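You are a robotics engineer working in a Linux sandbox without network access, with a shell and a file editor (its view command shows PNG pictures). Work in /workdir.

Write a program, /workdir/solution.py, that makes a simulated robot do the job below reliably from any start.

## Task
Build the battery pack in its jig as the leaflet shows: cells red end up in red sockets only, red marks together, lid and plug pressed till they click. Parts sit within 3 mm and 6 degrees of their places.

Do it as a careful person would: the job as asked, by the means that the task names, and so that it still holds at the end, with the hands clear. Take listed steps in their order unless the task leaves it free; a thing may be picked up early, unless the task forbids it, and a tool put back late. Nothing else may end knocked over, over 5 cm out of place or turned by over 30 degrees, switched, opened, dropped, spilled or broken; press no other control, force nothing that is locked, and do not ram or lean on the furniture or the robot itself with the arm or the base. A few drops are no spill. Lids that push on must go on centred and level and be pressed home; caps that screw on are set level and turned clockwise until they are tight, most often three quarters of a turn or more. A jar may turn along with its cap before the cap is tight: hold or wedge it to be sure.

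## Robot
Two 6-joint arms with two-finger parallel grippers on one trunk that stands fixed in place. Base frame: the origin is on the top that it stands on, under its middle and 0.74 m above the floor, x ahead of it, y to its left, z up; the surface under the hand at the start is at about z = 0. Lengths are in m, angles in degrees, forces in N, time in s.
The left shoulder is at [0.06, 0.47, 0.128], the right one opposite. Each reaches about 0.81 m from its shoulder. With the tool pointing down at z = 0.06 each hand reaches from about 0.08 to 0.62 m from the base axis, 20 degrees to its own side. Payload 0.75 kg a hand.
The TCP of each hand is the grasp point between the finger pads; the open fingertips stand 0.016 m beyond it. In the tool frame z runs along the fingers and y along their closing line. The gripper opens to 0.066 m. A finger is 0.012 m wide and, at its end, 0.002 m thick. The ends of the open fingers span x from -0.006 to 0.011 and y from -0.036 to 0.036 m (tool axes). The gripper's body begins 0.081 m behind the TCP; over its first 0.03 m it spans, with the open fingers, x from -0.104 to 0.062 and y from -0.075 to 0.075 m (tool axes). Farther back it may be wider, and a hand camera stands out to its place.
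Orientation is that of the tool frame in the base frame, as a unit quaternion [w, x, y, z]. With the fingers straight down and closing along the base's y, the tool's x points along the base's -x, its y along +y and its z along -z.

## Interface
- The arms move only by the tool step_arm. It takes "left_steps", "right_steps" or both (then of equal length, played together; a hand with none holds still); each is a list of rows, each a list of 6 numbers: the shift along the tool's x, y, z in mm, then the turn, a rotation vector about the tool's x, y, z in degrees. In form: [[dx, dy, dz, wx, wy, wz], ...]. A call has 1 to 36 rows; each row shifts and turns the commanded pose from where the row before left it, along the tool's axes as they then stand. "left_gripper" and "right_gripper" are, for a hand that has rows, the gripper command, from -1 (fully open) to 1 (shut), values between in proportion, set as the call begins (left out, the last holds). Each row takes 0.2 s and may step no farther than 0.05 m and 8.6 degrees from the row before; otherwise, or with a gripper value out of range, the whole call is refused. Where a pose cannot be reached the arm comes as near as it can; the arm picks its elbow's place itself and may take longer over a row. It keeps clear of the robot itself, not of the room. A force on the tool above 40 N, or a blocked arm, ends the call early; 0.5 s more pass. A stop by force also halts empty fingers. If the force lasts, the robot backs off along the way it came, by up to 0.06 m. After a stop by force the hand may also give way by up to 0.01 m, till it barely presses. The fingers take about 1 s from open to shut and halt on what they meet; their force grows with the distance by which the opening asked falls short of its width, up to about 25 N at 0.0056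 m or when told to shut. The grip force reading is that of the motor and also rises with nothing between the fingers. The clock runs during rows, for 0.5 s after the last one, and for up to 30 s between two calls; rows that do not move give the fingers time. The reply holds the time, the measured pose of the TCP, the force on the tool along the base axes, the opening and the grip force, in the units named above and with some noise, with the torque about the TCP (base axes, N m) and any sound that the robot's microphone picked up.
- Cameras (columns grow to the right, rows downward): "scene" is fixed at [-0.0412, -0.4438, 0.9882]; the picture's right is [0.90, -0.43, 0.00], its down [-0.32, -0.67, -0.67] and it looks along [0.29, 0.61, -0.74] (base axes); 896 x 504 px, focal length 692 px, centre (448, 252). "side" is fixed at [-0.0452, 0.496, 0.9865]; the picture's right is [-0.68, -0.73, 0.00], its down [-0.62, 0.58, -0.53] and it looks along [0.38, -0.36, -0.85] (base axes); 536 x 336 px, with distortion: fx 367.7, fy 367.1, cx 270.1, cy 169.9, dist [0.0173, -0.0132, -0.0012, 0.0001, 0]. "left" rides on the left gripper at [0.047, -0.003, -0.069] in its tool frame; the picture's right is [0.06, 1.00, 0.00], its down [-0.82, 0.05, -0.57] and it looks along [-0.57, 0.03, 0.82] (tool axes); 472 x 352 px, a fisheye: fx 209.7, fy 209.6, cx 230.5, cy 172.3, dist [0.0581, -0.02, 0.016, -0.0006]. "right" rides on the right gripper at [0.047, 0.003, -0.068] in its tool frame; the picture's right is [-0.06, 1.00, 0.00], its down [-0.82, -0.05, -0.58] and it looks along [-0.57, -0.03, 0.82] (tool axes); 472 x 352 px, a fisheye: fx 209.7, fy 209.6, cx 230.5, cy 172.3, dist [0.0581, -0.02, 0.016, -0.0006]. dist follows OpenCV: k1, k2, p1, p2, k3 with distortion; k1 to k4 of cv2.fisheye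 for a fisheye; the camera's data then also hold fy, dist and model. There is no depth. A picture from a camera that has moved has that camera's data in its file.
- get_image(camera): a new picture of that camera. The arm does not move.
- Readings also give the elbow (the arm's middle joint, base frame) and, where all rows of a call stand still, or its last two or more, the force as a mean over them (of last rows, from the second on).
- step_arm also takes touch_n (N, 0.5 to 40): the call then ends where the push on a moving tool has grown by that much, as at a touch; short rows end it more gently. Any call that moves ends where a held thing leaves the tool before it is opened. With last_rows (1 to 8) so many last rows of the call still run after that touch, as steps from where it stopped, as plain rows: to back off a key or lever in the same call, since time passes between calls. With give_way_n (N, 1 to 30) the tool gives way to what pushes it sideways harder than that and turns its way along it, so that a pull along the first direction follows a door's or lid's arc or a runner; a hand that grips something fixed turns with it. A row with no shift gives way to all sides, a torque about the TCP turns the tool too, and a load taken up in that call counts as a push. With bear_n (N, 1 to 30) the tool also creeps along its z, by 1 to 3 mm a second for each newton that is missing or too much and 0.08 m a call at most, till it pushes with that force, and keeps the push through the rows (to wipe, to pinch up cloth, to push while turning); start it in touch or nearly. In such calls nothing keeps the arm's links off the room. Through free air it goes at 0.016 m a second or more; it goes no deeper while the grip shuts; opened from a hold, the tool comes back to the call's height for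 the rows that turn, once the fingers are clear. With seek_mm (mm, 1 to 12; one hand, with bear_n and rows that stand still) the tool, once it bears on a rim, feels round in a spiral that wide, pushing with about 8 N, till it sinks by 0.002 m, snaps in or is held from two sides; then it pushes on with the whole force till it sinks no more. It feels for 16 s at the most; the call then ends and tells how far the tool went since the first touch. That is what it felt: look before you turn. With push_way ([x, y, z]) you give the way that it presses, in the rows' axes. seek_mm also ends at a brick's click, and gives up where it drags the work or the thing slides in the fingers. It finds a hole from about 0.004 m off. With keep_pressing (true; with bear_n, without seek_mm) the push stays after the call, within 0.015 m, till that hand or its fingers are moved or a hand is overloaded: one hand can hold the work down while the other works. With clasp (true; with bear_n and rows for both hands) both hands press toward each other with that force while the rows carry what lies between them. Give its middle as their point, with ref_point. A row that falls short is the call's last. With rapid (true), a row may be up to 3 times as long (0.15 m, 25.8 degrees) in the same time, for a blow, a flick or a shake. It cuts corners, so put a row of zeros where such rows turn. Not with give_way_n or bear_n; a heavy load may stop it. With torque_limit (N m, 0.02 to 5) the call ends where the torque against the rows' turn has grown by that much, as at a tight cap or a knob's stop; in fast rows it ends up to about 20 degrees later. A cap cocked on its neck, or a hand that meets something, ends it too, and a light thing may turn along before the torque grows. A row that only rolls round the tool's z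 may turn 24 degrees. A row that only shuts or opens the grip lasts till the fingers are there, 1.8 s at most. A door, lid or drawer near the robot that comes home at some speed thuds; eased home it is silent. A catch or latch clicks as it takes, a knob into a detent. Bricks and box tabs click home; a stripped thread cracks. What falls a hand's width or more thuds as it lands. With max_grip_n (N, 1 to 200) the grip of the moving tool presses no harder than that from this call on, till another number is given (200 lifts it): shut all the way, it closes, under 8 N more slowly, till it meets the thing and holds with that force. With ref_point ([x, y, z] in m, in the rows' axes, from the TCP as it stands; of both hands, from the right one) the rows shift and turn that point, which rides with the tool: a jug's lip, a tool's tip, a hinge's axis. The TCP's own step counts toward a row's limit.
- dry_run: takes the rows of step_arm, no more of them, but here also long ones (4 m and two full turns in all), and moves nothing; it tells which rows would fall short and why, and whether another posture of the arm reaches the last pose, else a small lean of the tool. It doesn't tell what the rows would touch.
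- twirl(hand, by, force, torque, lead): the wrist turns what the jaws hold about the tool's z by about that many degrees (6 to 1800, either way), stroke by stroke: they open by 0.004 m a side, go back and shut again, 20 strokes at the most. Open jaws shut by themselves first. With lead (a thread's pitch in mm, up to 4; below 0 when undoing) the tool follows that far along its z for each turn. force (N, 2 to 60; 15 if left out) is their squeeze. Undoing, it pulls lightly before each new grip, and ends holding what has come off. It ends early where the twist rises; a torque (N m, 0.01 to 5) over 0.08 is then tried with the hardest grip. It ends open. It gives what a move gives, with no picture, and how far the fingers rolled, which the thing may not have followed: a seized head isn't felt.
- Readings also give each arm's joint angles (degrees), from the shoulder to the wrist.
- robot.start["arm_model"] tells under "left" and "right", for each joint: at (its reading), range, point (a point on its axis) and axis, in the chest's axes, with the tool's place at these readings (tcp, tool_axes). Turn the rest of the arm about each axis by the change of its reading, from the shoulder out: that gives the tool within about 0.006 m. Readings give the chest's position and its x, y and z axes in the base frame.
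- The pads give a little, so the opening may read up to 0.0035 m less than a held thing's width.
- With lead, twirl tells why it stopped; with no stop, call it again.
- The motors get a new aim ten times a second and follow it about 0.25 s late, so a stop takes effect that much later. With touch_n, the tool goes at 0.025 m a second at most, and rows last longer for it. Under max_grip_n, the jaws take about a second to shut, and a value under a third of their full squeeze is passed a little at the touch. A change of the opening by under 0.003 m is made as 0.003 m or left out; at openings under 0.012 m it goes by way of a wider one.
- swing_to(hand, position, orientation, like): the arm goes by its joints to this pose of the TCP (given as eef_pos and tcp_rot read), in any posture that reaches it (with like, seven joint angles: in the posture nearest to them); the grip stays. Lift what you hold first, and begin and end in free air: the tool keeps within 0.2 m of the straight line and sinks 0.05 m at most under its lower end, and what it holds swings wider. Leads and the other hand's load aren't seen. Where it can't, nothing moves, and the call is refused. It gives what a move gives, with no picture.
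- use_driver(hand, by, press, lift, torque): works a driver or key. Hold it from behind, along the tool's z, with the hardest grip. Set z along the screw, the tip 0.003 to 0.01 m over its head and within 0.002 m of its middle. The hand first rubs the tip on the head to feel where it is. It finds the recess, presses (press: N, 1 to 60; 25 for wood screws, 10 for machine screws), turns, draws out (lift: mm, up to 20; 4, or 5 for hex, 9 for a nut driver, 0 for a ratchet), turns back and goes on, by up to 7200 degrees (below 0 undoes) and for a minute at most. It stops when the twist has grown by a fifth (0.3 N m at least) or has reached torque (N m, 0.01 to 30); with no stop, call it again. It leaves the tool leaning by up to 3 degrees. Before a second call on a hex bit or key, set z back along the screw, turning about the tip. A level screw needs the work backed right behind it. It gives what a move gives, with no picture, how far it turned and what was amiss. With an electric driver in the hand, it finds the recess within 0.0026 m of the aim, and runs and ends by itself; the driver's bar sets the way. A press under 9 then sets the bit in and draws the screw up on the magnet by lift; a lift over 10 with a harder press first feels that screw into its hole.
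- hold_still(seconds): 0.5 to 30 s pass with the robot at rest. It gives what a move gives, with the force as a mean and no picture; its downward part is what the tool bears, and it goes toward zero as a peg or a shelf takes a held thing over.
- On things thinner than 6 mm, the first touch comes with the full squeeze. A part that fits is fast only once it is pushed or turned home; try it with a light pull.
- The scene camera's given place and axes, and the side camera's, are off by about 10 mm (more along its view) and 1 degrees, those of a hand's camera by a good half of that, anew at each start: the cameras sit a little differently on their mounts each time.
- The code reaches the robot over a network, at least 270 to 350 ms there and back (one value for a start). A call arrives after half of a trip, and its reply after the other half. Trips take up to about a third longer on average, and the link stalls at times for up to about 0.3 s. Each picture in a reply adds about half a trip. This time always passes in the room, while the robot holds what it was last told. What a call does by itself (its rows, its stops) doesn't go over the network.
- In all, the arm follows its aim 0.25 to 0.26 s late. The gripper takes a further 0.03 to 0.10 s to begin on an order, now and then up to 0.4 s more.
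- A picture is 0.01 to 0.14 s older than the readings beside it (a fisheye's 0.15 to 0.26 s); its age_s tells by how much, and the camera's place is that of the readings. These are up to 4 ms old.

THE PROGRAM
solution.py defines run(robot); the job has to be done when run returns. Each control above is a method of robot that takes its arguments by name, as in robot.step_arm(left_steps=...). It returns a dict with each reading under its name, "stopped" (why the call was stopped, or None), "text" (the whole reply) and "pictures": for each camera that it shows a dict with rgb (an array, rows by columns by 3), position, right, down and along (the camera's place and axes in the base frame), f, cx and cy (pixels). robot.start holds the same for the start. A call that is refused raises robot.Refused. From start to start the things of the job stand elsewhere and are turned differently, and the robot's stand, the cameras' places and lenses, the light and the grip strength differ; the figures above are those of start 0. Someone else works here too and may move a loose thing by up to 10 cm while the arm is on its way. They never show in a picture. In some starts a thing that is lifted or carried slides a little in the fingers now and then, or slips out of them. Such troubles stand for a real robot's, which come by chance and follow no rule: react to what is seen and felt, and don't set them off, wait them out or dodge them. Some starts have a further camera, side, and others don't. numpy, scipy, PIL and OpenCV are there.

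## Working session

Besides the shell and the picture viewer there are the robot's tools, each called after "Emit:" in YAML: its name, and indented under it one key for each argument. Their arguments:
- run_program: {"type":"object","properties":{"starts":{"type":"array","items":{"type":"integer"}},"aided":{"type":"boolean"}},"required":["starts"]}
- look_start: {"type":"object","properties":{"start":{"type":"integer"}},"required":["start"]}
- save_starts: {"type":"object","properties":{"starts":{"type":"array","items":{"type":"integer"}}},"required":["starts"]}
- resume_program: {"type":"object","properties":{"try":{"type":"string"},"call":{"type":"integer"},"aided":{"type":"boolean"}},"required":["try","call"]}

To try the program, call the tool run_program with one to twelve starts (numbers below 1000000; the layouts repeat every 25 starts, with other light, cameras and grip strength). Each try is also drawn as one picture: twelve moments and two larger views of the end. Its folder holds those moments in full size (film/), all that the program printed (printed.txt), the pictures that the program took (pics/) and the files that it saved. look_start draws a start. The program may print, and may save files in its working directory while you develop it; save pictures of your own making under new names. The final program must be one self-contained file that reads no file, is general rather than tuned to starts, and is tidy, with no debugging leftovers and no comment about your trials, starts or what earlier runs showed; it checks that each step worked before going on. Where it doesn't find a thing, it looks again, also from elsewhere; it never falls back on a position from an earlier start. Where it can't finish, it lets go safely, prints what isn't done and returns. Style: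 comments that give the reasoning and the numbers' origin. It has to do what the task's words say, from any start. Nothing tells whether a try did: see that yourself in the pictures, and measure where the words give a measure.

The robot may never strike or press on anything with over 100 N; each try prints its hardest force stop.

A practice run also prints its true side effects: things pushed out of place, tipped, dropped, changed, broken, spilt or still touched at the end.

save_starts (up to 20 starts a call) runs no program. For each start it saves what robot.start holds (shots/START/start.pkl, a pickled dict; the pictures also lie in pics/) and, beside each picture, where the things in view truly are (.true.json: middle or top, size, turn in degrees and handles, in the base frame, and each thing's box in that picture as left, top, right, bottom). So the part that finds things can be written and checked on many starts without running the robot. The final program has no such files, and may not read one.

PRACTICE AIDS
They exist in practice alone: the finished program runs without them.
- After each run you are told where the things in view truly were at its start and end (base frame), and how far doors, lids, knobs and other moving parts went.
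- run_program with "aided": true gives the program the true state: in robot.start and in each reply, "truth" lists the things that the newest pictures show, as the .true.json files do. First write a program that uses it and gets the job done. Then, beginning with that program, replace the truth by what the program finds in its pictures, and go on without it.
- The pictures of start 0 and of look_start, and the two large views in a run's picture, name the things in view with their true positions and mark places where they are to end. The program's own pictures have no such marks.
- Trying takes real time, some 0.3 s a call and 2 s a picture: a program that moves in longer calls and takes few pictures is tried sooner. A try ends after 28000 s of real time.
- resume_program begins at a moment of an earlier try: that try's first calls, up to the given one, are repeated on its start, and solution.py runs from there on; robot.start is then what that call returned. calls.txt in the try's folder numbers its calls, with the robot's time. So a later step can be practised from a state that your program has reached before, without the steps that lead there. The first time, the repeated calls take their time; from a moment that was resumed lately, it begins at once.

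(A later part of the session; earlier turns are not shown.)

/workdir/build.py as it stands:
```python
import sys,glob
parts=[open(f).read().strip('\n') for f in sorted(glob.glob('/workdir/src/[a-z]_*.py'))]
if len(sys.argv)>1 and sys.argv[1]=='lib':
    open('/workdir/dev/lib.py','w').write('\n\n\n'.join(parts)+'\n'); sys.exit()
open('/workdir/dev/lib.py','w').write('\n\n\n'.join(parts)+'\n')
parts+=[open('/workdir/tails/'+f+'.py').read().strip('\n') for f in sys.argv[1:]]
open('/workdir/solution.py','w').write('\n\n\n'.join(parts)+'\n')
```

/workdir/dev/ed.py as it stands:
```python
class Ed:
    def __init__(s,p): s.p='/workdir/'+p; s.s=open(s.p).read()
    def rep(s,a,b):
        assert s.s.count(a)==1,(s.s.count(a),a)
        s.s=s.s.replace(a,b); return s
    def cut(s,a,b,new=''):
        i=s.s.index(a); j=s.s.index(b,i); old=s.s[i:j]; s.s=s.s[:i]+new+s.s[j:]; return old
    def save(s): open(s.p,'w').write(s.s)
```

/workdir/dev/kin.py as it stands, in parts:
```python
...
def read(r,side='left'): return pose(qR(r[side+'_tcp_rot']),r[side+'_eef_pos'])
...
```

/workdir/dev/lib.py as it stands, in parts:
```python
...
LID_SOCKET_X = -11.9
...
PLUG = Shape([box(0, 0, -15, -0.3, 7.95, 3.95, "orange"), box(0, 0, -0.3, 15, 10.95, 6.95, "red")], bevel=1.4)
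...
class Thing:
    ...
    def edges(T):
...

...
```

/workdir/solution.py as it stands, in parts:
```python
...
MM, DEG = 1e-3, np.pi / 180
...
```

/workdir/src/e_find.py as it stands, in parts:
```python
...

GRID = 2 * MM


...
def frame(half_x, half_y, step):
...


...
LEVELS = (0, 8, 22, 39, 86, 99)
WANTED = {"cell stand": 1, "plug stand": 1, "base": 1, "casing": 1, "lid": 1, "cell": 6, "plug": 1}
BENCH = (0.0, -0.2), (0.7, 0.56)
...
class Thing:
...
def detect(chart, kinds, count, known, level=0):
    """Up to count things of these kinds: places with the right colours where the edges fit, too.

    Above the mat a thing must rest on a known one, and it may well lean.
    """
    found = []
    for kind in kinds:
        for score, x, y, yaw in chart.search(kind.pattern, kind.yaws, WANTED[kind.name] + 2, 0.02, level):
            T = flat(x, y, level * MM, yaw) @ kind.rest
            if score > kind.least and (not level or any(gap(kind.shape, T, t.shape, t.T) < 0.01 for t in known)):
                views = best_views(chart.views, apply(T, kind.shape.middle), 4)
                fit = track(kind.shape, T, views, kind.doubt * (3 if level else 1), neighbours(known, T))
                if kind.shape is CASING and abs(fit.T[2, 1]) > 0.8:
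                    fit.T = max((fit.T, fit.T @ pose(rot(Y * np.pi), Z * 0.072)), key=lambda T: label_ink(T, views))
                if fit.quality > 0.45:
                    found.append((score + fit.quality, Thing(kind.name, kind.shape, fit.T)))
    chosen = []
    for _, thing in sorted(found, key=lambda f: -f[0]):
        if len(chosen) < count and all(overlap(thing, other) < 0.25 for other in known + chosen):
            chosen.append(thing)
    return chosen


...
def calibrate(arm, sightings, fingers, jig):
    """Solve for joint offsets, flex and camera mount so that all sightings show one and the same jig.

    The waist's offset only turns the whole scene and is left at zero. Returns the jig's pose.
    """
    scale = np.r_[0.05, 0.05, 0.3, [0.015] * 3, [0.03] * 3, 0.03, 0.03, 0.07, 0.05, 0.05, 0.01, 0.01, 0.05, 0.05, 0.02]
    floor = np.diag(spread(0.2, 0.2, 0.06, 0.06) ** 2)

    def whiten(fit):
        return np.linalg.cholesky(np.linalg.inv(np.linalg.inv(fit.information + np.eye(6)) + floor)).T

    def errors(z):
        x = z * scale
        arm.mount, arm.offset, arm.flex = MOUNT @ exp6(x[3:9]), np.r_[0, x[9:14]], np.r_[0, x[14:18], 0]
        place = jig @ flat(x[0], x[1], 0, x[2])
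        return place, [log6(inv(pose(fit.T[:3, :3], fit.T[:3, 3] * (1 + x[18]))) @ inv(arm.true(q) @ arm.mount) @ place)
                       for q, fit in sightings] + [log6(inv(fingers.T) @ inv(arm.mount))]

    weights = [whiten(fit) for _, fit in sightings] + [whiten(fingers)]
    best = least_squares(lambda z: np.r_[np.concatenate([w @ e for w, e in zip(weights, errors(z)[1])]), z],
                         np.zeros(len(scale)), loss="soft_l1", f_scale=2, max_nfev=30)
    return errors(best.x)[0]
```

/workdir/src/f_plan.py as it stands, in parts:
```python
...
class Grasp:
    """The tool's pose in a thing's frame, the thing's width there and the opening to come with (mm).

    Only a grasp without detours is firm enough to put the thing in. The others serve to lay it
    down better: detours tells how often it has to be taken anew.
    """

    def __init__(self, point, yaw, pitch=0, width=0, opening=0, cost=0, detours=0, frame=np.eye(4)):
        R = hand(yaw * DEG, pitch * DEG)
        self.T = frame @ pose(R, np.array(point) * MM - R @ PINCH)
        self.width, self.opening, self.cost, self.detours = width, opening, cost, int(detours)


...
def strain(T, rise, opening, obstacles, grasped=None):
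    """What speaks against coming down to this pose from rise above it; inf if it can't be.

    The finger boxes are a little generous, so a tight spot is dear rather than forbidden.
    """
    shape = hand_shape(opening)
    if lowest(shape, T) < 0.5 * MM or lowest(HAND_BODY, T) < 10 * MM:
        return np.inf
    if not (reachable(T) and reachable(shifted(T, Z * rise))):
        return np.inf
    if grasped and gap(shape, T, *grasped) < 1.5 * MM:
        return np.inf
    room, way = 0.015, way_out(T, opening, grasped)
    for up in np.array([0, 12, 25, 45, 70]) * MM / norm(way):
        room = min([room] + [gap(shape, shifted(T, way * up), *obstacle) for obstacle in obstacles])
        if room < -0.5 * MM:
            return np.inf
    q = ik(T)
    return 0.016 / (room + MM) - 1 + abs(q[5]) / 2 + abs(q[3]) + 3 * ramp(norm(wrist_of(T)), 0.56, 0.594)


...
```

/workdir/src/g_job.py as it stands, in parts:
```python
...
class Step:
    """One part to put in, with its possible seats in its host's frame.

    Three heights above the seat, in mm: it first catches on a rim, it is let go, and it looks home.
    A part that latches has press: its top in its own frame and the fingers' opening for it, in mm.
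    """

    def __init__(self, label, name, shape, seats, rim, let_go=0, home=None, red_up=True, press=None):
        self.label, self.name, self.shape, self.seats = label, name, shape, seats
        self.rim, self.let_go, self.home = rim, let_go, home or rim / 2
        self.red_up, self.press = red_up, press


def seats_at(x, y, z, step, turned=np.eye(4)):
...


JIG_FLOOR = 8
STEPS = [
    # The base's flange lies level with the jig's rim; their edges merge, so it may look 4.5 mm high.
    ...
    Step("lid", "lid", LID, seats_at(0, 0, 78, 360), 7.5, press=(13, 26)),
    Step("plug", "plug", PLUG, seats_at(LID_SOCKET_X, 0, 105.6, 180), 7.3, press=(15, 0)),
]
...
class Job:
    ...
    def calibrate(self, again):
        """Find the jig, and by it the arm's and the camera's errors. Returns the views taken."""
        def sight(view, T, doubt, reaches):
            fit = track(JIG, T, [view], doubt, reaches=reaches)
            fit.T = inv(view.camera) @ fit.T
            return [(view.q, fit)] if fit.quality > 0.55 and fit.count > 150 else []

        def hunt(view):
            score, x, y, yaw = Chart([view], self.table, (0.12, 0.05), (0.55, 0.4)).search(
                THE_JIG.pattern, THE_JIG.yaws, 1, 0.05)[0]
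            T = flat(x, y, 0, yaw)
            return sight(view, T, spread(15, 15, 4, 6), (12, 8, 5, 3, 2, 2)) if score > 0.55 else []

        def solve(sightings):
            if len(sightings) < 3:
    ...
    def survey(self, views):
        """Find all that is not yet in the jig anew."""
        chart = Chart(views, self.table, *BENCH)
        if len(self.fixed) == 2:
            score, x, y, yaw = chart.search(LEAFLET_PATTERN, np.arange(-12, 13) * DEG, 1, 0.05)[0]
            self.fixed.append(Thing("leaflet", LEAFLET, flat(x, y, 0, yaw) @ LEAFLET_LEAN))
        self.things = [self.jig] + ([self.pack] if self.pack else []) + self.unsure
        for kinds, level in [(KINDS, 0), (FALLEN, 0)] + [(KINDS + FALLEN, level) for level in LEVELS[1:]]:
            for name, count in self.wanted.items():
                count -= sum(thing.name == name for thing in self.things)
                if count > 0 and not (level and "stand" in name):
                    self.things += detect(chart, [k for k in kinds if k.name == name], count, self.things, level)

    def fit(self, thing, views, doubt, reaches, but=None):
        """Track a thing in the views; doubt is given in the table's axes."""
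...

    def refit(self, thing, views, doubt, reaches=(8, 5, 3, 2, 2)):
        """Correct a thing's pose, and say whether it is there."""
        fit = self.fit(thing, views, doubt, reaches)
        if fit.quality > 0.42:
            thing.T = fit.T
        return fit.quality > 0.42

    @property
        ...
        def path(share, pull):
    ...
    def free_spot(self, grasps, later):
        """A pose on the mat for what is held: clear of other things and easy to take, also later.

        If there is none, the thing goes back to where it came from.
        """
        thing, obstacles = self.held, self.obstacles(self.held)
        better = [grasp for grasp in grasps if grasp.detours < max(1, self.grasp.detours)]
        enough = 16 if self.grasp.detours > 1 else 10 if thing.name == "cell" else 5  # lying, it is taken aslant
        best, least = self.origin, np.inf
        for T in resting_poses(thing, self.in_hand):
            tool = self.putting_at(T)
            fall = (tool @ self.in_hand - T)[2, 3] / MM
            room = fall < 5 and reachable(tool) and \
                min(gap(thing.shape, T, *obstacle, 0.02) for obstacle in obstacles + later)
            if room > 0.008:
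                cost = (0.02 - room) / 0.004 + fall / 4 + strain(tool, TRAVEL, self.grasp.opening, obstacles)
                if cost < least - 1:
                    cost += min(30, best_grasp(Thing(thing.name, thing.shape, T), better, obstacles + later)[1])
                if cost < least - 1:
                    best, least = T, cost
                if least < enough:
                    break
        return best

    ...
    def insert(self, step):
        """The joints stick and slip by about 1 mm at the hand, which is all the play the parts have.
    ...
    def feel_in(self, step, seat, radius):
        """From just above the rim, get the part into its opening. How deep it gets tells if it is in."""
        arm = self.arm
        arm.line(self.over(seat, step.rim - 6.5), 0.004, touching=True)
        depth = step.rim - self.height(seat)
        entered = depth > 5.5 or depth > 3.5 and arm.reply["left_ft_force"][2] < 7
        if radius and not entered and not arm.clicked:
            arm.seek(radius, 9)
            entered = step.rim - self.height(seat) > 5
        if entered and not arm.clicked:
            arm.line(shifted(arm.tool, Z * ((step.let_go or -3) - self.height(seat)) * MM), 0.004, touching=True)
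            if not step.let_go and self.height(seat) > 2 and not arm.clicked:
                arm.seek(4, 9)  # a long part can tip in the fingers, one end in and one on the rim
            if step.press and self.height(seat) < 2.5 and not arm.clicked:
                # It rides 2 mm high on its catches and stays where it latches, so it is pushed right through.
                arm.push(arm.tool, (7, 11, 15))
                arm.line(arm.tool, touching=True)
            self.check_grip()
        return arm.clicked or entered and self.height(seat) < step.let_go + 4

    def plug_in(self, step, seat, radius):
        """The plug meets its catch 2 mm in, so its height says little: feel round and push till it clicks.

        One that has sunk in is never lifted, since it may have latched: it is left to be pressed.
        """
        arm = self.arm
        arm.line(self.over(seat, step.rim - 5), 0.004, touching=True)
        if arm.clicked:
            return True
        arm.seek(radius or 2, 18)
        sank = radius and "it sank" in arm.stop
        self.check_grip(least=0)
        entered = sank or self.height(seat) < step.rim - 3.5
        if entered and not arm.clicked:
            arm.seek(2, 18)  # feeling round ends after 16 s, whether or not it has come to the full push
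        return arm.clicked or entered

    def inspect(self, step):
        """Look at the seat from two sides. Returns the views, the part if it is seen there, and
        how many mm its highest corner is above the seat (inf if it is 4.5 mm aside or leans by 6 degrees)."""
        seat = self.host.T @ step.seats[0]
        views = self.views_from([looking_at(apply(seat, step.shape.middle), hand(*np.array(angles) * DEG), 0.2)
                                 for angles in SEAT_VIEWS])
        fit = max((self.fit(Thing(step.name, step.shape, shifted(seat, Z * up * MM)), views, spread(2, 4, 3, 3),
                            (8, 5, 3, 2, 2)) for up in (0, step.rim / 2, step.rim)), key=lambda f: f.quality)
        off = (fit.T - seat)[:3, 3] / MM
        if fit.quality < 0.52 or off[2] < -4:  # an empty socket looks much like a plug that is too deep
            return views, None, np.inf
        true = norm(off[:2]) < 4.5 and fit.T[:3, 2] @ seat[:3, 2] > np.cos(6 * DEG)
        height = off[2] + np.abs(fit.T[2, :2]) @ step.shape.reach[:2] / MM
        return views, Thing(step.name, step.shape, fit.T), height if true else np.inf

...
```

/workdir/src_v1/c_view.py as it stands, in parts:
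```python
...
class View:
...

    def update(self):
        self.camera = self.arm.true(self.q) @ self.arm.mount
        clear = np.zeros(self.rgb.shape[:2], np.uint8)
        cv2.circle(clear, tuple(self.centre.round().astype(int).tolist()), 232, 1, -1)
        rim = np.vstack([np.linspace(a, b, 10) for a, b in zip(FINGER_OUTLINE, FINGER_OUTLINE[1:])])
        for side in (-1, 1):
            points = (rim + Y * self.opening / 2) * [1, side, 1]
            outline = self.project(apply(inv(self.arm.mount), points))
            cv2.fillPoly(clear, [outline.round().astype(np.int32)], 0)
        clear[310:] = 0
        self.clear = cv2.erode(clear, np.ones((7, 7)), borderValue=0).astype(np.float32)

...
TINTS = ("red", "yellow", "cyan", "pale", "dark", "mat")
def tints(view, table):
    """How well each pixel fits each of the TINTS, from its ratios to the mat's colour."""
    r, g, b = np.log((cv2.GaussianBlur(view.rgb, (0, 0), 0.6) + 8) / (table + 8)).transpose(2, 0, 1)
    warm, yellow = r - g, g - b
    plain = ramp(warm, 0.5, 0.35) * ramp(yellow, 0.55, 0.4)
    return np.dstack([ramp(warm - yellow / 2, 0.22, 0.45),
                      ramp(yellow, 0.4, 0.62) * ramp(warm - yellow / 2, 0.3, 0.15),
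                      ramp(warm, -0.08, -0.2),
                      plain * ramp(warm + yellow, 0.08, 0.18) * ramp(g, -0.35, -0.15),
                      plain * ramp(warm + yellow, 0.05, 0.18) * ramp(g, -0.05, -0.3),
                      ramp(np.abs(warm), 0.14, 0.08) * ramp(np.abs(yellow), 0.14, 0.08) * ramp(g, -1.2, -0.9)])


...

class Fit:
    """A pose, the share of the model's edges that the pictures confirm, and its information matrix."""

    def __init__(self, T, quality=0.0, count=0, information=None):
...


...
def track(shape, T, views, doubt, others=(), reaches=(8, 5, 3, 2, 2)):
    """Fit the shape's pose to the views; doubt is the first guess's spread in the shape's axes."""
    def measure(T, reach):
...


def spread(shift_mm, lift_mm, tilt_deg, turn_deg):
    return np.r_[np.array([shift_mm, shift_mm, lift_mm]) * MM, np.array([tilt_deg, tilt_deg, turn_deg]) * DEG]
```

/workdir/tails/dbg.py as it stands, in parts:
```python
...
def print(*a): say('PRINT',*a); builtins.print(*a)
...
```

```bash
cd /workdir && cat > /tmp/e4.py <<'E'
import sys; sys.path.insert(0,'/workdir/dev')
from ed import Ed
e=Ed('src/g_job.py')
e.rep('''    A part that latches has press: its top in its own frame and the fingers' opening for it, in mm.
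    """

    def __init__(self, label, name, shape, seats, rim, let_go=0, home=None, red_up=True, press=None):
''','''    A part that latches has press: its top in its own frame and the fingers' opening for it, in mm.
    It is seen there if the share sure of its edges show; an empty seat matches about a quarter.
    """

    def __init__(self, label, name, shape, seats, rim, let_go=0, home=None, red_up=True, press=None, sure=0.45):
''')
e.rep("self.red_up, self.press = red_up, press","self.red_up, self.press, self.sure = red_up, press, sure")
e.rep('''    Step("plug", "plug", PLUG, seats_at(LID_SOCKET_X, 0, 105.6, 180), 7.3, press=(15, 0)),''',
'''    # The empty socket is as large as the plug's head and matches half of its edges.
    Step("plug", "plug", PLUG, seats_at(LID_SOCKET_X, 0, 105.6, 180), 7.3, press=(15, 0), sure=0.59),''')
e.rep("if fit.quality < 0.52 or off[2] < -4:  # an empty socket looks much like a plug that is too deep",
      "if fit.quality < step.sure or off[2] < -4:  # too deep, it has matched the seat's own edges")
e.save()
E
python /tmp/e4.py; python - <<'E'
import glob,re
for f in sorted(glob.glob('/workdir/runs/02[1-9]_*/log.txt')+glob.glob('/workdir/runs/03*/log.txt')):
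    L=open(f).read().split('\n'); step=None
    for i,l in enumerate(L):
        if l.startswith('STEP'): step=l.split(' t ')[0][5:]; put=False
        if l.startswith('  line'): put=True
        if l.startswith(' PICK') or 'DROP' in l: put=False
        if 'INSPECT False' in l and put and step.startswith('cell'):
            print(f,step); print('\n'.join(x[:170] for x in [x for x in L[:i+3] if not x.startswith('   fit')][-8:]))
E
```

```text
/workdir/runs/021_start16/log.txt cell 2
  call t428.0 {'bear_n': 9, 'seek_mm': 4}  ['the left tool went since the first touch: [0.0053, 0.0003, -0.0043]'] open 0.0198 F [8.5, -3.1, 10.2] [12.1 -0.2 17.2 -0.6 -1
 SLID cell +169s [-0.6 -0.  -3.7 -0.   3.1 -0. ] pic 49
PRINT cell 2: the cell did not go in
 SLID cell +197s [-0.8 -0.   1.   0.5 -6.  -0.1] pic 52
 SETDOWN cell [439.  217.8  34.9]
 INSPECT False inf None pic 54
 SURVEY pic 63 jig [362 212   8]; pack [361 213  52]; cell stand [298 384  12]; plug stand [487 372   8]; casing [509 107  37]; lid [382   5  12]; cell1 [274 488  35]; ce
 PICK cell [481.1 199.2  35.4] firm 21 40 tilt 0 cost 0.0 q [-33.  32.  72.  -0.  75.  -3.]
/workdir/runs/021_start16/log.txt cell 2
  line [ 1.1  1.2 24.4 -0.3  0.1 -0. ] -> [ 1.3  0.6 22.4 -0.  -0.1 -0. ] F [1.1, -0.4, 15.4]
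  call t708.6 {'bear_n': 9, 'seek_mm': 4}  ['the left tool went since the first touch: [-0.0005, 0.0, -0.0029]'] open 0.0198 F [-2.2, 1.8, 7.5] [ 0.8  0.9 19.5  0.2 -0.1 
 SLID cell +179s [-0.6  0.  -3.4 -0.3  4.8  0.1] pic 80
PRINT cell 2: the cell did not go in
 SETDOWN cell [439.8 159.9  34.9]
 INSPECT False inf None pic 83
 SURVEY pic 92 jig [362 212   8]; pack [363 213  52]; cell stand [298 384  12]; plug stand [487 372   7]; casing [509 107  36]; lid [382   6  12]; cell1 [442 160  35]; ce
 PICK cell [437.2 218.   35.4] firm 21 40 tilt 0 cost 0.0 q [-34.  24.  87.   0.  70.  -4.]
/workdir/runs/021_start16/log.txt cell 4
  line [-1.6  1.  24.4  0.2  0.3  0. ] -> [ 3.9 -2.3 23.4 -0.5 -1.1  0. ] F [2.7, -1.9, 13.9]
  call t1238.6 {'bear_n': 9, 'seek_mm': 4}  ['the left tool went since the first touch: [-0.0042, 0.0004, -0.0016]'] open 0.0198 F [6.3, -1.0, 8.9] [ 0.2 -1.2 21.9 -0.2 -
PRINT cell 4: the cell did not go in
 SLID cell +183s [-1.7 -0.  -0.2 -0.4 -2.8  0.1] pic 149
 SETDOWN cell [279.8 239.3  34.9]
 INSPECT False inf None pic 151
 SURVEY pic 160 jig [362 212   8]; pack [361 215  52]; cell stand [298 384  12]; plug stand [487 372   8]; casing [508 107  37]; lid [383   6  12]; cell1 [441 160  36]; c
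 PICK cell [276.9 240.8  38.1] firm 21 40 tilt 1 cost 0.0 q [-46.  -1. 121.  -1.  59.  -0.]
```

```bash
cd /workdir && cat > /tmp/e5.py <<'E'
import sys; sys.path.insert(0,'/workdir/dev')
from ed import Ed
e=Ed('src/g_job.py')
e.rep('''    Three heights above the seat, in mm: it first catches on a rim, it is let go, and it looks home.
    A part that latches has press: its top in its own frame and the fingers' opening for it, in mm.
    It is seen there if the share sure of its edges show; an empty seat matches about a quarter.
''','''    rim, let_go, home: mm above the seat where it can first catch, is let go, and still looks seated.
    press: for a part that latches, its top in its own frame and the fingers' opening for it, in mm.
    sure: the least quality of fit that proves it to be in the seat.
''')
e.rep('''JIG_FLOOR = 8
''','''# Seats and rims follow from the parts' models; the seats of all later parts are in the base's frame.
JIG_FLOOR = 8
''')
e.rep('''        """Find the jig, and by it the arm's and the camera's errors. Returns the views taken."""
''','''        """Find the jig, and by it the arm's and the camera's errors. Returns the views taken.

        Till then each view puts it elsewhere, by up to some 15 mm, so each is searched on its own.
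        Only views with 150 edge points, about half of its outline, are used.
        """
''')
e.rep('''        """Find all that is not yet in the jig anew."""
''','''        """Find all that is not yet in the jig anew: as it is laid out, else fallen over, else on top of something."""
''')
e.rep('''        if fit.quality > 0.42:
            thing.T = fit.T
        return fit.quality > 0.42
''','''        if fit.quality > SEEN:
            thing.T = fit.T
        return fit.quality > SEEN
''')
e.rep("press=None, sure=0.45):","press=None, sure=SEEN):")
e.rep('''        If there is none, the thing goes back to where it came from.
''','''        The search ends at a cost that is about the least for this kind of grasp. If there is no
        spot with 8 mm all round, the thing goes back to where it came from.
''')
e.rep('''        """From just above the rim, get the part into its opening. How deep it gets tells if it is in."""
''','''        """From just above the rim, get the part into its opening. How deep it gets tells if it is in.

        It is sent 6.5 mm below the rim. Sitting on it, it stays well behind and bears 10 N or so.
        """
''')
e.rep('''        """The plug meets its catch 2 mm in, so its height says little: feel round and push till it clicks.
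''','''        """The plug catches at once, so its height says little: feel round and push with 18 N till it clicks.
''')
e.save()
e=Ed('src/c_view.py')
e.rep('''class Fit:
''','''# A model in the right place has 0.6 or more of its edges confirmed, one in a wrong place about 0.25.
SEEN = 0.43


class Fit:
''')
e.rep('''    def update(self):
''','''    def update(self):
        """Place the camera, and mask out the fingers, the hand's body and the rim of the lens."""
''')
e.rep('''    """How well each pixel fits each of the TINTS, from its ratios to the mat's colour."""''',
'''    """How well each pixel fits each of the TINTS, from its ratios to the mat's colour.

    Such ratios hardly change with light and camera. The ramps lie between the paints' own values.
    """''')
e.rep('''def spread(shift_mm, lift_mm, tilt_deg, turn_deg):
''','''def spread(shift_mm, lift_mm, tilt_deg, turn_deg):
    """The doubt of a pose, as six standard deviations."""
''')
e.rep('''    """Fit the shape's pose to the views; doubt is the first guess's spread in the shape's axes."""''',
'''    """Fit the shape's pose to the views. doubt is the first guess's spread in the shape's axes;
    reaches tell, round by round, how many pixels from the model an edge is sought."""''')
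e.save()
e=Ed('src/e_find.py')
e.rep("if fit.quality > 0.45:","if fit.quality > SEEN:")
e.rep('''    scale = np.r_[0.05,''','''    # Spreads, from the robot's description: the jig's x, y and yaw, the camera's shift and turn, five
    # offsets (2 to 6 degrees in all), four flexes per N m, and a size error of the jig's model.
    scale = np.r_[0.05,''')
e.rep('''    floor = np.diag(''','''    # No sighting is better than the readings' steps of 0.1 mm and 0.1 degrees allow.
    floor = np.diag(''')
e.rep('''GRID = 2 * MM
''','''GRID = 2 * MM  # about two pixels, from the height of the scan
''')
e.rep('''WANTED = {''','''# What there is to find, and the corners of the part of the bench that the left arm can reach.
WANTED = {''')
e.save()
e=Ed('src/f_plan.py')
e.rep('''    The finger boxes are a little generous, so a tight spot is dear rather than forbidden.
''','''    The finger boxes are a little generous, so a tight spot is dear rather than forbidden: 15 mm
    of room cost 0, 3 mm cost 3. So does a stretched arm, and a twisted wrist about 1 per radian.
''')
e.rep('''    down better: detours tells how often it has to be taken anew.
''','''    down better: detours tells how often it has to be taken anew. The cost is about 1 for every
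    10 degrees of lean or 10 mm off the middle, and 5 or more for a detour.
''')
e.save()
E
python /tmp/e5.py && python build.py && awk 'length>120{print FILENAME": "FNR": "length}' solution.py; wc solution.py; grep -n -i "start\b\|trial\|run \|earlier\|debug\|open(" solution.py | cut -c1-150; sed -n '/    def secure/,$p' src/g_job.py
```

```text
 1739 11863 87251 solution.py
84:# Link lengths and joint ranges as robot.start["arm_model"] gives them.
197:        self.take(robot.start)
261:        start, extreme, aims = self.q, self.q.copy(), []
267:            bias = self.bias * np.exp(-np.abs(q - start) / (2 * DEG))
272:            if np.abs(self.q - start).max() > 8 * DEG:
346:    here = pose_in(robot.start, "right")
645:    start, prior = T, np.diag(np.array(doubt, float) ** -2)
649:            return Fit(start)
650:        step, moved = np.zeros(6), log6(inv(start) @ T)
1553:        start, here = self.over(seat, step.rim + 3), self.arm.tool
1554:        if norm(apply(start @ inv(here), self.foot(here))[:2] - self.foot(here)[:2]) > 4 * MM or \
1555:                angle_between(start, here) > 8 * DEG:
1557:        if angle_between(start, here) > 2 * DEG:
1558:            self.arm.line(start, 0.004)
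1559:        self.line_up(start, 0.5 * MM)
    def secure(self, step):
        """Whether the part is home, after pressing if need be; it then counts as part of the pack.

        A click is proof. A part that looks home is never taken again: latched, it would lift the pack.
        """
        self.things = [thing for thing in self.things if thing not in self.unsure]
        views, part, height = self.inspect(step)
        self.unsure, home = [part] if part else [], height < step.home
        for _ in range(2 if home else 1):
            if step.press and height < step.rim + 1.5 and not self.arm.clicked:
                self.press(part, *step.press)
                views, part, height = self.inspect(step)
                self.unsure = [part] if part else []
        if not (home and part or height < step.home or step.press and self.arm.clicked):
            return False
        if self.pack:
            self.pack.shape = self.pack.shape.joined(step.shape, step.seats[0])
        else:
            self.pack = Thing("pack", step.shape, part.T)
            self.things.append(self.pack)
        self.wanted[step.name] -= 1
        self.unsure = []
        self.refit_host(views)
        return True

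    def come_clear(self):
        """After trouble: what is still held is set down, not dropped, and the hand goes up empty."""
        arm = self.arm
        if self.holding() and not arm.clicked:
            self.set_down()
        if self.held:
            self.things.remove(self.held)
            self.held = None
        if arm.opening < 0.06:
            arm.grip(min(FULL_OPENING, arm.opening / MM + 9))
        self.rise()
        arm.grip(FULL_OPENING)

    def persist(self, label, work, tries=8):
        """Do the work; after trouble come clear and try again. It is told how often it has failed."""
        for again in range(tries):
            try:
                if again:
                    self.come_clear()
                return work(again)
            except Trouble as trouble:
                print(f"{label}: {trouble}")
        raise Trouble(f"gave up on the {label}")

    def mount(self, step, again):
        if step is WHOLE_PACK and self.pack:
            self.unsure, self.pack = [self.pack], None
        if (again or step is WHOLE_PACK) and self.secure(step):
            return
        if again or step.name in ("casing", "lid", "plug"):  # things may have been moved meanwhile
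            self.survey(self.scan(again))
        self.take(step)
        self.insert(step)
        if not self.secure(step):
            raise Trouble("it is not in its seat")

    def clear_plug(self, again):
        """A plug that the finished pack would hem in is moved while there is still room."""
        if again:
            self.survey(self.scan(again))
        grasps, later = grasps_of("plug"), [(FINISHED, self.jig.T @ WHOLE_PACK.seats[0])]
        for plug in [t for t in self.things if t.name == "plug"]:
            staying = [(t.shape, t.T) for t in self.fixed + self.things if t.name not in PARTS]
            if best_grasp(plug, grasps, staying + later)[1] > 8:
                grasp = self.grasp_for(plug, grasps)[0]
                if grasp:
                    self.pick(plug, grasp)
                    self.set_down(later)


def run(robot):
    job, steps = Job(robot), STEPS + [WHOLE_PACK]
    left = [step.label for step in steps]
    park_right_arm(robot)
    try:
        job.persist("jig", lambda again: job.survey(job.calibrate(again)), 4)
        job.persist("plug", job.clear_plug)
        for step in steps:
            job.arm.clicked = False
            job.persist(step.label, functools.partial(job.mount, step))
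            left.remove(step.label)
            if step.press and not job.arm.clicked:
                print(f"The {step.label} looks home and was pressed with 30 N, but no click was heard.")
    except Trouble as trouble:
        print(f"Stopped: {trouble}.")
    with contextlib.suppress(Trouble):
        job.persist("hand", lambda again: job.come_clear(), 2)
    print(f"Not done: {', '.join(left)}." if left else "The battery pack is built.")
```

```bash
cd /workdir && python build.py && wc -l solution.py && md5sum solution.py && python -c "import ast;ast.parse(open('solution.py').read())" && grep -n "truth\|open(\|pickle\|imwrite" solution.py | head; ls runs | tail -5
```

```text
1739 solution.py
8468e4485fb8bfb1bf844f102e191de9  solution.py
034_start82
034_start83
034_start84
034_start85
034_start86
```

Emit:
run_program:
  starts: [100,101,102,103,104,105,106,107]

```text
start 100: the program ran to its end; ended at 936 s after 579 calls; force stops 0; side effects: none; picture: runs/035_start100/film.png
truly, at the start (base frame, m): pack base middle [0.215, 0.142, 0.043], turned 91.0 degrees; pack cell middle [0.186, 0.227, 0.035], turned -142.0 degrees; pack cell middle [0.229, 0.412, 0.04], turned -99.0 degrees; pack cell middle [0.264, 0.49, 0.035], turned 26.0 degrees; pack cell middle [0.273, 0.356, 0.04], turned -99.0 degrees; pack cell middle [0.449, 0.254, 0.035], turned -2.0 degrees; pack cell middle [0.331, 0.396, 0.04], turned -99.0 degrees; pack casing middle [0.44, 0.064, 0.035], turned -172.0 degrees; contact lid middle [0.487, -0.027, 0.01], turned 11.0 degrees; safety plug middle [0.449, 0.505, 0.007], turned 15.0 degrees; speed controller middle [0.275, -0.14, 0.005], turned -82.0 degrees; flight controller middle [0.355, -0.14, 0.005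], turned -104.0 degrees; flight camera middle [0.425, -0.141, 0.013], turned -78.0 degrees; cell stand middle [0.276, 0.38, 0.011], turned -99.0 degrees; plug stand middle [0.485, 0.375, 0.007], turned -90.0 degrees; click-in battery middle [0.515, -0.17, 0.015], turned -95.0 degrees
truly, at the end (base frame, m): pack base middle [0.36, 0.215, 0.051], turned -90.0 degrees; pack cell middle [0.348, 0.239, 0.051], turned -168.0 degrees; pack cell middle [0.373, 0.19, 0.051], turned -153.0 degrees; pack cell middle [0.348, 0.19, 0.051], turned -61.0 degrees; pack cell middle [0.348, 0.215, 0.051], turned -115.0 degrees; pack cell middle [0.373, 0.214, 0.051], turned 34.0 degrees; pack cell middle [0.372, 0.24, 0.051], turned -124.0 degrees; pack casing middle [0.36, 0.214, 0.051], turned 90.0 degrees; contact lid middle [0.36, 0.215, 0.097], turned -90.0 degrees; safety plug middle [0.361, 0.227, 0.113], turned 89.0 degrees; cell stand middle [0.275, 0.38, 0.011], turned -99.0 degrees; motor arm middle [0.315, -0.273, 0.018], turned -93.0 degrees; motor arm middle [0.252, -0.273, 0.018], turned -88.0 degrees; motor arm middle [0.387, -0.273, 0.018], turned -89.0 degrees; plug stand middle [0.485, 0.375, 0.007], turned -90.0 degrees; motor arm middle [0.458, -0.273, 0.018], turned -86.0 degrees
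The battery pack is built.

start 101: the program ran to its end; ended at 1014 s after 620 calls; force stops 0; side effects: none; picture: runs/035_start101/film.png
truly, at the start (base frame, m): pack base middle [0.287, 0.058, 0.043], turned 165.0 degrees; pack cell middle [0.221, 0.216, 0.035], turned -165.0 degrees; pack cell middle [0.257, 0.431, 0.04], turned -97.0 degrees; pack cell middle [0.308, 0.425, 0.04], turned -97.0 degrees; pack cell middle [0.303, 0.377, 0.04], turned -97.0 degrees; pack cell middle [0.423, 0.256, 0.035], turned 118.0 degrees; pack cell middle [0.36, 0.419, 0.04], turned -97.0 degrees; pack casing middle [0.153, 0.135, 0.035], turned 0.0 degrees; contact lid middle [0.399, -0.062, 0.01], turned 3.0 degrees; safety plug middle [0.471, 0.38, 0.01], turned -149.0 degrees; leaflet middle [0.629, -0.505, 0.133], turned -90.0 degrees; motor arm middle [0.408, -0.273, 0.018], turned -86.0 degrees; cell stand middle [0.306, 0.401, 0.011], turned -97.0 degrees; motor arm middle [0.337, -0.273, 0.018], turned -89.0 degrees; motor arm middle [0.265, -0.273, 0.018], turned -93.0 degrees; plug stand middle [0.439, 0.367, 0.007], turned -100.0 degrees
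truly, at the end (base frame, m): pack base middle [0.311, 0.214, 0.051], turned -90.0 degrees; pack cell middle [0.298, 0.24, 0.051], turned 167.0 degrees; pack cell middle [0.298, 0.215, 0.051], turned -125.0 degrees; pack cell middle [0.298, 0.19, 0.051], turned -124.0 degrees; pack cell middle [0.322, 0.19, 0.051], turned 144.0 degrees; pack cell middle [0.323, 0.214, 0.051], turned 147.0 degrees; pack cell middle [0.323, 0.239, 0.051], turned -125.0 degrees; pack casing middle [0.31, 0.214, 0.051], turned -90.0 degrees; contact lid middle [0.311, 0.214, 0.097], turned -90.0 degrees; safety plug middle [0.311, 0.227, 0.113], turned 89.0 degrees; leaflet middle [0.629, -0.505, 0.133], turned -90.0 degrees; cell stand middle [0.304, 0.401, 0.011], turned -96.0 degrees; plug stand middle [0.429, 0.359, 0.007], turned -99.0 degrees; motor arm middle [0.408, -0.273, 0.018], turned -86.0 degrees; motor arm middle [0.337, -0.273, 0.018], turned -89.0 degrees; motor arm middle [0.265, -0.273, 0.018], turned -93.0 degrees
plug: the fingers did not close on the plug
The battery pack is built.

start 102: the program ran to its end; ended at 1059 s after 626 calls; force stops 0; side effects: none; picture: runs/035_start102/film.png
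truly, at the start (base frame, m): pack base middle [0.256, 0.06, 0.043], turned 160.0 degrees; pack cell middle [0.173, 0.225, 0.035], turned 0.0 degrees; pack cell middle [0.298, 0.414, 0.04], turned -90.0 degrees; pack cell middle [0.458, 0.461, 0.035], turned -119.0 degrees; pack cell middle [0.35, 0.366, 0.04], turned -90.0 degrees; pack cell middle [0.514, 0.25, 0.035], turned -168.0 degrees; pack cell middle [0.402, 0.414, 0.04], turned -90.0 degrees; pack casing middle [0.485, -0.018, 0.035], turned 13.0 degrees; contact lid middle [0.37, 0.028, 0.01], turned -87.0 degrees; safety plug middle [0.496, 0.325, 0.007], turned 179.0 degrees; motor arm middle [0.387, -0.273, 0.018], turned -89.0 degrees; motor arm middle [0.458, -0.273, 0.018], turned -86.0 degrees; motor arm middle [0.315, -0.273, 0.018], turned -93.0 degrees; leaflet middle [0.679, -0.505, 0.133], turned -90.0 degrees; motor arm middle [0.252, -0.273, 0.018], turned -88.0 degrees; bottom plate middle [0.29, -0.735, 0.039], turned -90.0 degrees
truly, at the end (base frame, m): pack base middle [0.361, 0.214, 0.051], turned -90.0 degrees; pack cell middle [0.348, 0.19, 0.051], turned -17.0 degrees; pack cell middle [0.348, 0.215, 0.051], turned -124.0 degrees; pack cell middle [0.373, 0.214, 0.051], turned -121.0 degrees; pack cell middle [0.373, 0.239, 0.051], turned -122.0 degrees; pack cell middle [0.348, 0.24, 0.051], turned 125.0 degrees; pack cell middle [0.373, 0.19, 0.051], turned -173.0 degrees; pack casing middle [0.361, 0.214, 0.051], turned 90.0 degrees; contact lid middle [0.361, 0.214, 0.097], turned -90.0 degrees; safety plug middle [0.36, 0.227, 0.113], turned 89.0 degrees; cell stand middle [0.349, 0.39, 0.011], turned -90.0 degrees; motor arm middle [0.387, -0.273, 0.018], turned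 -89.0 degrees; motor arm middle [0.458, -0.273, 0.018], turned -86.0 degrees; plug stand middle [0.485, 0.375, 0.007], turned -90.0 degrees; motor arm middle [0.315, -0.273, 0.018], turned -93.0 degrees; leaflet middle [0.679, -0.505, 0.133], turned -90.0 degrees
cell 1: the held thing left the tool
cell 6: the held thing left the tool
The battery pack is built.

start 103: the program ran to its end; ended at 908 s after 559 calls; force stops 0; side effects: none; picture: runs/035_start103/film.png
truly, at the start (base frame, m): pack base middle [0.214, -0.005, 0.043], turned -43.0 degrees; pack cell middle [0.199, 0.321, 0.035], turned -73.0 degrees; pack cell middle [0.275, 0.416, 0.04], turned -92.0 degrees; pack cell middle [0.327, 0.414, 0.04], turned -92.0 degrees; pack cell middle [0.325, 0.366, 0.04], turned -92.0 degrees; pack cell middle [0.511, 0.32, 0.035], turned -102.0 degrees; pack cell middle [0.379, 0.412, 0.04], turned -92.0 degrees; pack casing middle [0.227, 0.179, 0.035], turned 86.0 degrees; contact lid middle [0.461, 0.018, 0.01], turned 132.0 degrees; safety plug middle [0.505, 0.478, 0.007], turned 74.0 degrees; motor arm middle [0.387, -0.273, 0.018], turned -89.0 degrees; motor arm middle [0.458, -0.273, 0.018], turned -86.0 degrees; motor arm middle [0.315, -0.273, 0.018], turned -93.0 degrees; leaflet middle [0.679, -0.505, 0.133], turned -90.0 degrees; motor arm middle [0.252, -0.273, 0.018], turned -88.0 degrees; cell stand middle [0.326, 0.39, 0.011], turned -92.0 degrees
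truly, at the end (base frame, m): pack base middle [0.361, 0.214, 0.051], turned -90.0 degrees; pack cell middle [0.373, 0.215, 0.051], turned -33.0 degrees; pack cell middle [0.348, 0.215, 0.051], turned -121.0 degrees; pack cell middle [0.349, 0.189, 0.051], turned -122.0 degrees; pack cell middle [0.373, 0.19, 0.051], turned -152.0 degrees; pack cell middle [0.348, 0.24, 0.051], turned -174.0 degrees; pack cell middle [0.372, 0.24, 0.051], turned -123.0 degrees; pack casing middle [0.36, 0.215, 0.051], turned 90.0 degrees; contact lid middle [0.361, 0.215, 0.097], turned -90.0 degrees; safety plug middle [0.36, 0.227, 0.113], turned 90.0 degrees; cell stand middle [0.326, 0.39, 0.011], turned -92.0 degrees; motor arm middle [0.387, -0.273, 0.018], turned -89.0 degrees; motor arm middle [0.458, -0.273, 0.018], turned -86.0 degrees; plug stand middle [0.485, 0.375, 0.007], turned -90.0 degrees; motor arm middle [0.315, -0.273, 0.018], turned -93.0 degrees; leaflet middle [0.679, -0.505, 0.133], turned -90.0 degrees
The battery pack is built.

start 104: the program ran to its end; ended at 1010 s after 598 calls; force stops 0; side effects: none; picture: runs/035_start104/film.png
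truly, at the start (base frame, m): pack base middle [0.206, 0.12, 0.043], turned 89.0 degrees; pack cell middle [0.171, 0.292, 0.035], turned 180.0 degrees; pack cell middle [0.288, 0.388, 0.04], turned -72.0 degrees; pack cell middle [0.337, 0.405, 0.04], turned -72.0 degrees; pack cell middle [0.352, 0.359, 0.04], turned -72.0 degrees; pack cell middle [0.476, 0.272, 0.035], turned 157.0 degrees; pack cell middle [0.386, 0.421, 0.04], turned -72.0 degrees; pack casing middle [0.5, -0.004, 0.035], turned 86.0 degrees; contact lid middle [0.384, -0.038, 0.01], turned 53.0 degrees; safety plug middle [0.492, 0.494, 0.007], turned 87.0 degrees; motor arm middle [0.387, -0.273, 0.018], turned -89.0 degrees; cell stand middle [0.344, 0.382, 0.011], turned -72.0 degrees; motor arm middle [0.458, -0.273, 0.018], turned -86.0 degrees; motor arm middle [0.315, -0.273, 0.018], turned -93.0 degrees; plug stand middle [0.485, 0.375, 0.007], turned -90.0 degrees; leaflet middle [0.679, -0.505, 0.133], turned -90.0 degrees
truly, at the end (base frame, m): pack base middle [0.36, 0.215, 0.051], turned -90.0 degrees; pack cell middle [0.373, 0.215, 0.051], turned -126.0 degrees; pack cell middle [0.348, 0.215, 0.051], turned -101.0 degrees; pack cell middle [0.348, 0.19, 0.051], turned -113.0 degrees; pack cell middle [0.373, 0.19, 0.051], turned 169.0 degrees; pack cell middle [0.348, 0.24, 0.051], turned 101.0 degrees; pack cell middle [0.372, 0.24, 0.051], turned -101.0 degrees; pack casing middle [0.361, 0.215, 0.051], turned 90.0 degrees; contact lid middle [0.36, 0.215, 0.097], turned -90.0 degrees; safety plug middle [0.36, 0.227, 0.113], turned 90.0 degrees; cell stand middle [0.344, 0.382, 0.011], turned -72.0 degrees; motor arm middle [0.387, -0.273, 0.018], turned -89.0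 degrees; motor arm middle [0.458, -0.273, 0.018], turned -86.0 degrees; plug stand middle [0.485, 0.375, 0.007], turned -90.0 degrees; motor arm middle [0.315, -0.273, 0.018], turned -93.0 degrees; leaflet middle [0.679, -0.505, 0.133], turned -90.0 degrees
The battery pack is built.

start 105: the program ran to its end; ended at 910 s after 567 calls; force stops 0; side effects: none; picture: runs/035_start105/film.png
truly, at the start (base frame, m): pack base middle [0.146, 0.098, 0.043], turned -53.0 degrees; pack cell middle [0.258, 0.182, 0.035], turned 70.0 degrees; pack cell middle [0.274, 0.387, 0.04], turned -83.0 degrees; pack cell middle [0.255, 0.486, 0.035], turned 128.0 degrees; pack cell middle [0.331, 0.346, 0.04], turned -83.0 degrees; pack cell middle [0.455, 0.257, 0.035], turned 68.0 degrees; pack cell middle [0.377, 0.4, 0.04], turned -83.0 degrees; pack casing middle [0.488, 0.09, 0.035], turned 30.0 degrees; contact lid middle [0.274, 0.027, 0.01], turned -73.0 degrees; safety plug middle [0.517, 0.427, 0.007], turned -140.0 degrees; motor arm middle [0.387, -0.273, 0.018], turned -89.0 degrees; motor arm middle [0.458, -0.273, 0.018], turned -86.0 degrees; motor arm middle [0.315, -0.273, 0.018], turned -93.0 degrees; leaflet middle [0.679, -0.505, 0.133], turned -90.0 degrees; motor arm middle [0.252, -0.273, 0.018], turned -88.0 degrees; cell stand middle [0.328, 0.37, 0.011], turned -83.0 degrees
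truly, at the end (base frame, m): pack base middle [0.36, 0.215, 0.051], turned -90.0 degrees; pack cell middle [0.348, 0.19, 0.051], turned 55.0 degrees; pack cell middle [0.373, 0.189, 0.051], turned 157.0 degrees; pack cell middle [0.348, 0.239, 0.051], turned 36.0 degrees; pack cell middle [0.373, 0.239, 0.051], turned -100.0 degrees; pack cell middle [0.373, 0.214, 0.051], turned 101.0 degrees; pack cell middle [0.348, 0.214, 0.051], turned -112.0 degrees; pack casing middle [0.36, 0.215, 0.051], turned -90.0 degrees; contact lid middle [0.36, 0.215, 0.097], turned -90.0 degrees; safety plug middle [0.361, 0.226, 0.113], turned 92.0 degrees; cell stand middle [0.328, 0.37, 0.011], turned -83.0 degrees; motor arm middle [0.387, -0.273, 0.018], turned -89.0 degrees; motor arm middle [0.458, -0.273, 0.018], turned -86.0 degrees; motor arm middle [0.315, -0.273, 0.018], turned -93.0 degrees; plug stand middle [0.485, 0.375, 0.007], turned -90.0 degrees; leaflet middle [0.679, -0.505, 0.133], turned -90.0 degrees
The battery pack is built.

start 106: the program ran to its end; ended at 928 s after 579 calls; force stops 0; side effects: none; picture: runs/035_start106/film.png
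truly, at the start (base frame, m): pack base middle [0.217, 0.248, 0.043], turned 83.0 degrees; pack cell middle [0.284, 0.3, 0.035], turned -9.0 degrees; pack cell middle [0.267, 0.424, 0.04], turned -81.0 degrees; pack cell middle [0.318, 0.432, 0.04], turned -81.0 degrees; pack cell middle [0.325, 0.385, 0.04], turned -81.0 degrees; pack cell middle [0.475, 0.223, 0.035], turned -158.0 degrees; pack cell middle [0.369, 0.44, 0.04], turned -81.0 degrees; pack casing middle [0.478, -0.037, 0.035], turned 107.0 degrees; contact lid middle [0.264, 0.025, 0.01], turned -124.0 degrees; safety plug middle [0.474, 0.391, 0.012], turned -19.0 degrees; cell stand middle [0.322, 0.409, 0.011], turned -81.0 degrees; motor arm middle [0.387, -0.273, 0.018], turned -89.0 degrees; motor arm middle [0.458, -0.273, 0.018], turned -86.0 degrees; motor arm middle [0.315, -0.273, 0.018], turned -93.0 degrees; leaflet middle [0.679, -0.505, 0.133], turned -90.0 degrees; motor arm middle [0.252, -0.273, 0.018], turned -88.0 degrees
truly, at the end (base frame, m): pack base middle [0.36, 0.215, 0.051], turned -90.0 degrees; pack cell middle [0.348, 0.24, 0.051], turned -56.0 degrees; pack cell middle [0.348, 0.215, 0.051], turned -110.0 degrees; pack cell middle [0.348, 0.19, 0.051], turned -109.0 degrees; pack cell middle [0.373, 0.19, 0.051], turned -13.0 degrees; pack cell middle [0.373, 0.214, 0.051], turned -124.0 degrees; pack cell middle [0.372, 0.239, 0.051], turned -124.0 degrees; pack casing middle [0.361, 0.215, 0.051], turned 90.0 degrees; contact lid middle [0.36, 0.215, 0.097], turned -90.0 degrees; safety plug middle [0.361, 0.227, 0.113], turned 90.0 degrees; motor arm middle [0.387, -0.273, 0.018], turned -89.0 degrees; cell stand middle [0.321, 0.408, 0.011], turned -81.0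 degrees; motor arm middle [0.458, -0.273, 0.018], turned -86.0 degrees; motor arm middle [0.315, -0.273, 0.018], turned -93.0 degrees; plug stand middle [0.498, 0.391, 0.007], turned -94.0 degrees; leaflet middle [0.65, 0.154, 0.133], turned -91.0 degrees
The battery pack is built.

start 107: the program ran to its end; ended at 940 s after 573 calls; force stops 0; side effects: none; picture: runs/035_start107/film.png
truly, at the start (base frame, m): pack base middle [0.312, 0.074, 0.043], turned -178.0 degrees; pack cell middle [0.251, 0.182, 0.035], turned 1.0 degrees; pack cell middle [0.282, 0.423, 0.04], turned -88.0 degrees; pack cell middle [0.338, 0.493, 0.035], turned -108.0 degrees; pack cell middle [0.336, 0.377, 0.04], turned -88.0 degrees; pack cell middle [0.494, 0.235, 0.035], turned -8.0 degrees; pack cell middle [0.386, 0.427, 0.04], turned -88.0 degrees; pack casing middle [0.481, 0.125, 0.035], turned -118.0 degrees; contact lid middle [0.323, -0.039, 0.01], turned -112.0 degrees; safety plug middle [0.415, 0.299, 0.015], turned -23.0 degrees; speed controller middle [0.275, -0.14, 0.005], turned -82.0 degrees; flight controller middle [0.355, -0.14, 0.005], turned -104.0 degrees; flight camera middle [0.425, -0.141, 0.013], turned -78.0 degrees; cell stand middle [0.335, 0.401, 0.011], turned -88.0 degrees; click-in battery middle [0.515, -0.17, 0.015], turned -95.0 degrees; motor arm middle [0.315, -0.273, 0.018], turned -93.0 degrees
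truly, at the end (base frame, m): pack base middle [0.36, 0.215, 0.051], turned -90.0 degrees; pack cell middle [0.348, 0.24, 0.051], turned -45.0 degrees; pack cell middle [0.348, 0.215, 0.051], turned -122.0 degrees; pack cell middle [0.348, 0.19, 0.051], turned -179.0 degrees; pack cell middle [0.373, 0.24, 0.051], turned -123.0 degrees; pack cell middle [0.372, 0.215, 0.051], turned 20.0 degrees; pack cell middle [0.372, 0.19, 0.051], turned 150.0 degrees; pack casing middle [0.36, 0.215, 0.051], turned -90.0 degrees; contact lid middle [0.36, 0.215, 0.097], turned -90.0 degrees; safety plug middle [0.36, 0.227, 0.113], turned 91.0 degrees; motor arm middle [0.315, -0.273, 0.018], turned -93.0 degrees; cell stand middle [0.335, 0.401, 0.011], turned -88.0 degrees; motor arm middle [0.252, -0.273, 0.018], turned -88.0 degrees; motor arm middle [0.387, -0.273, 0.018], turned -89.0 degrees; plug stand middle [0.485, 0.375, 0.007], turned -90.0 degrees; motor arm middle [0.458, -0.273, 0.018], turned -86.0 degrees
The battery pack is built.
```

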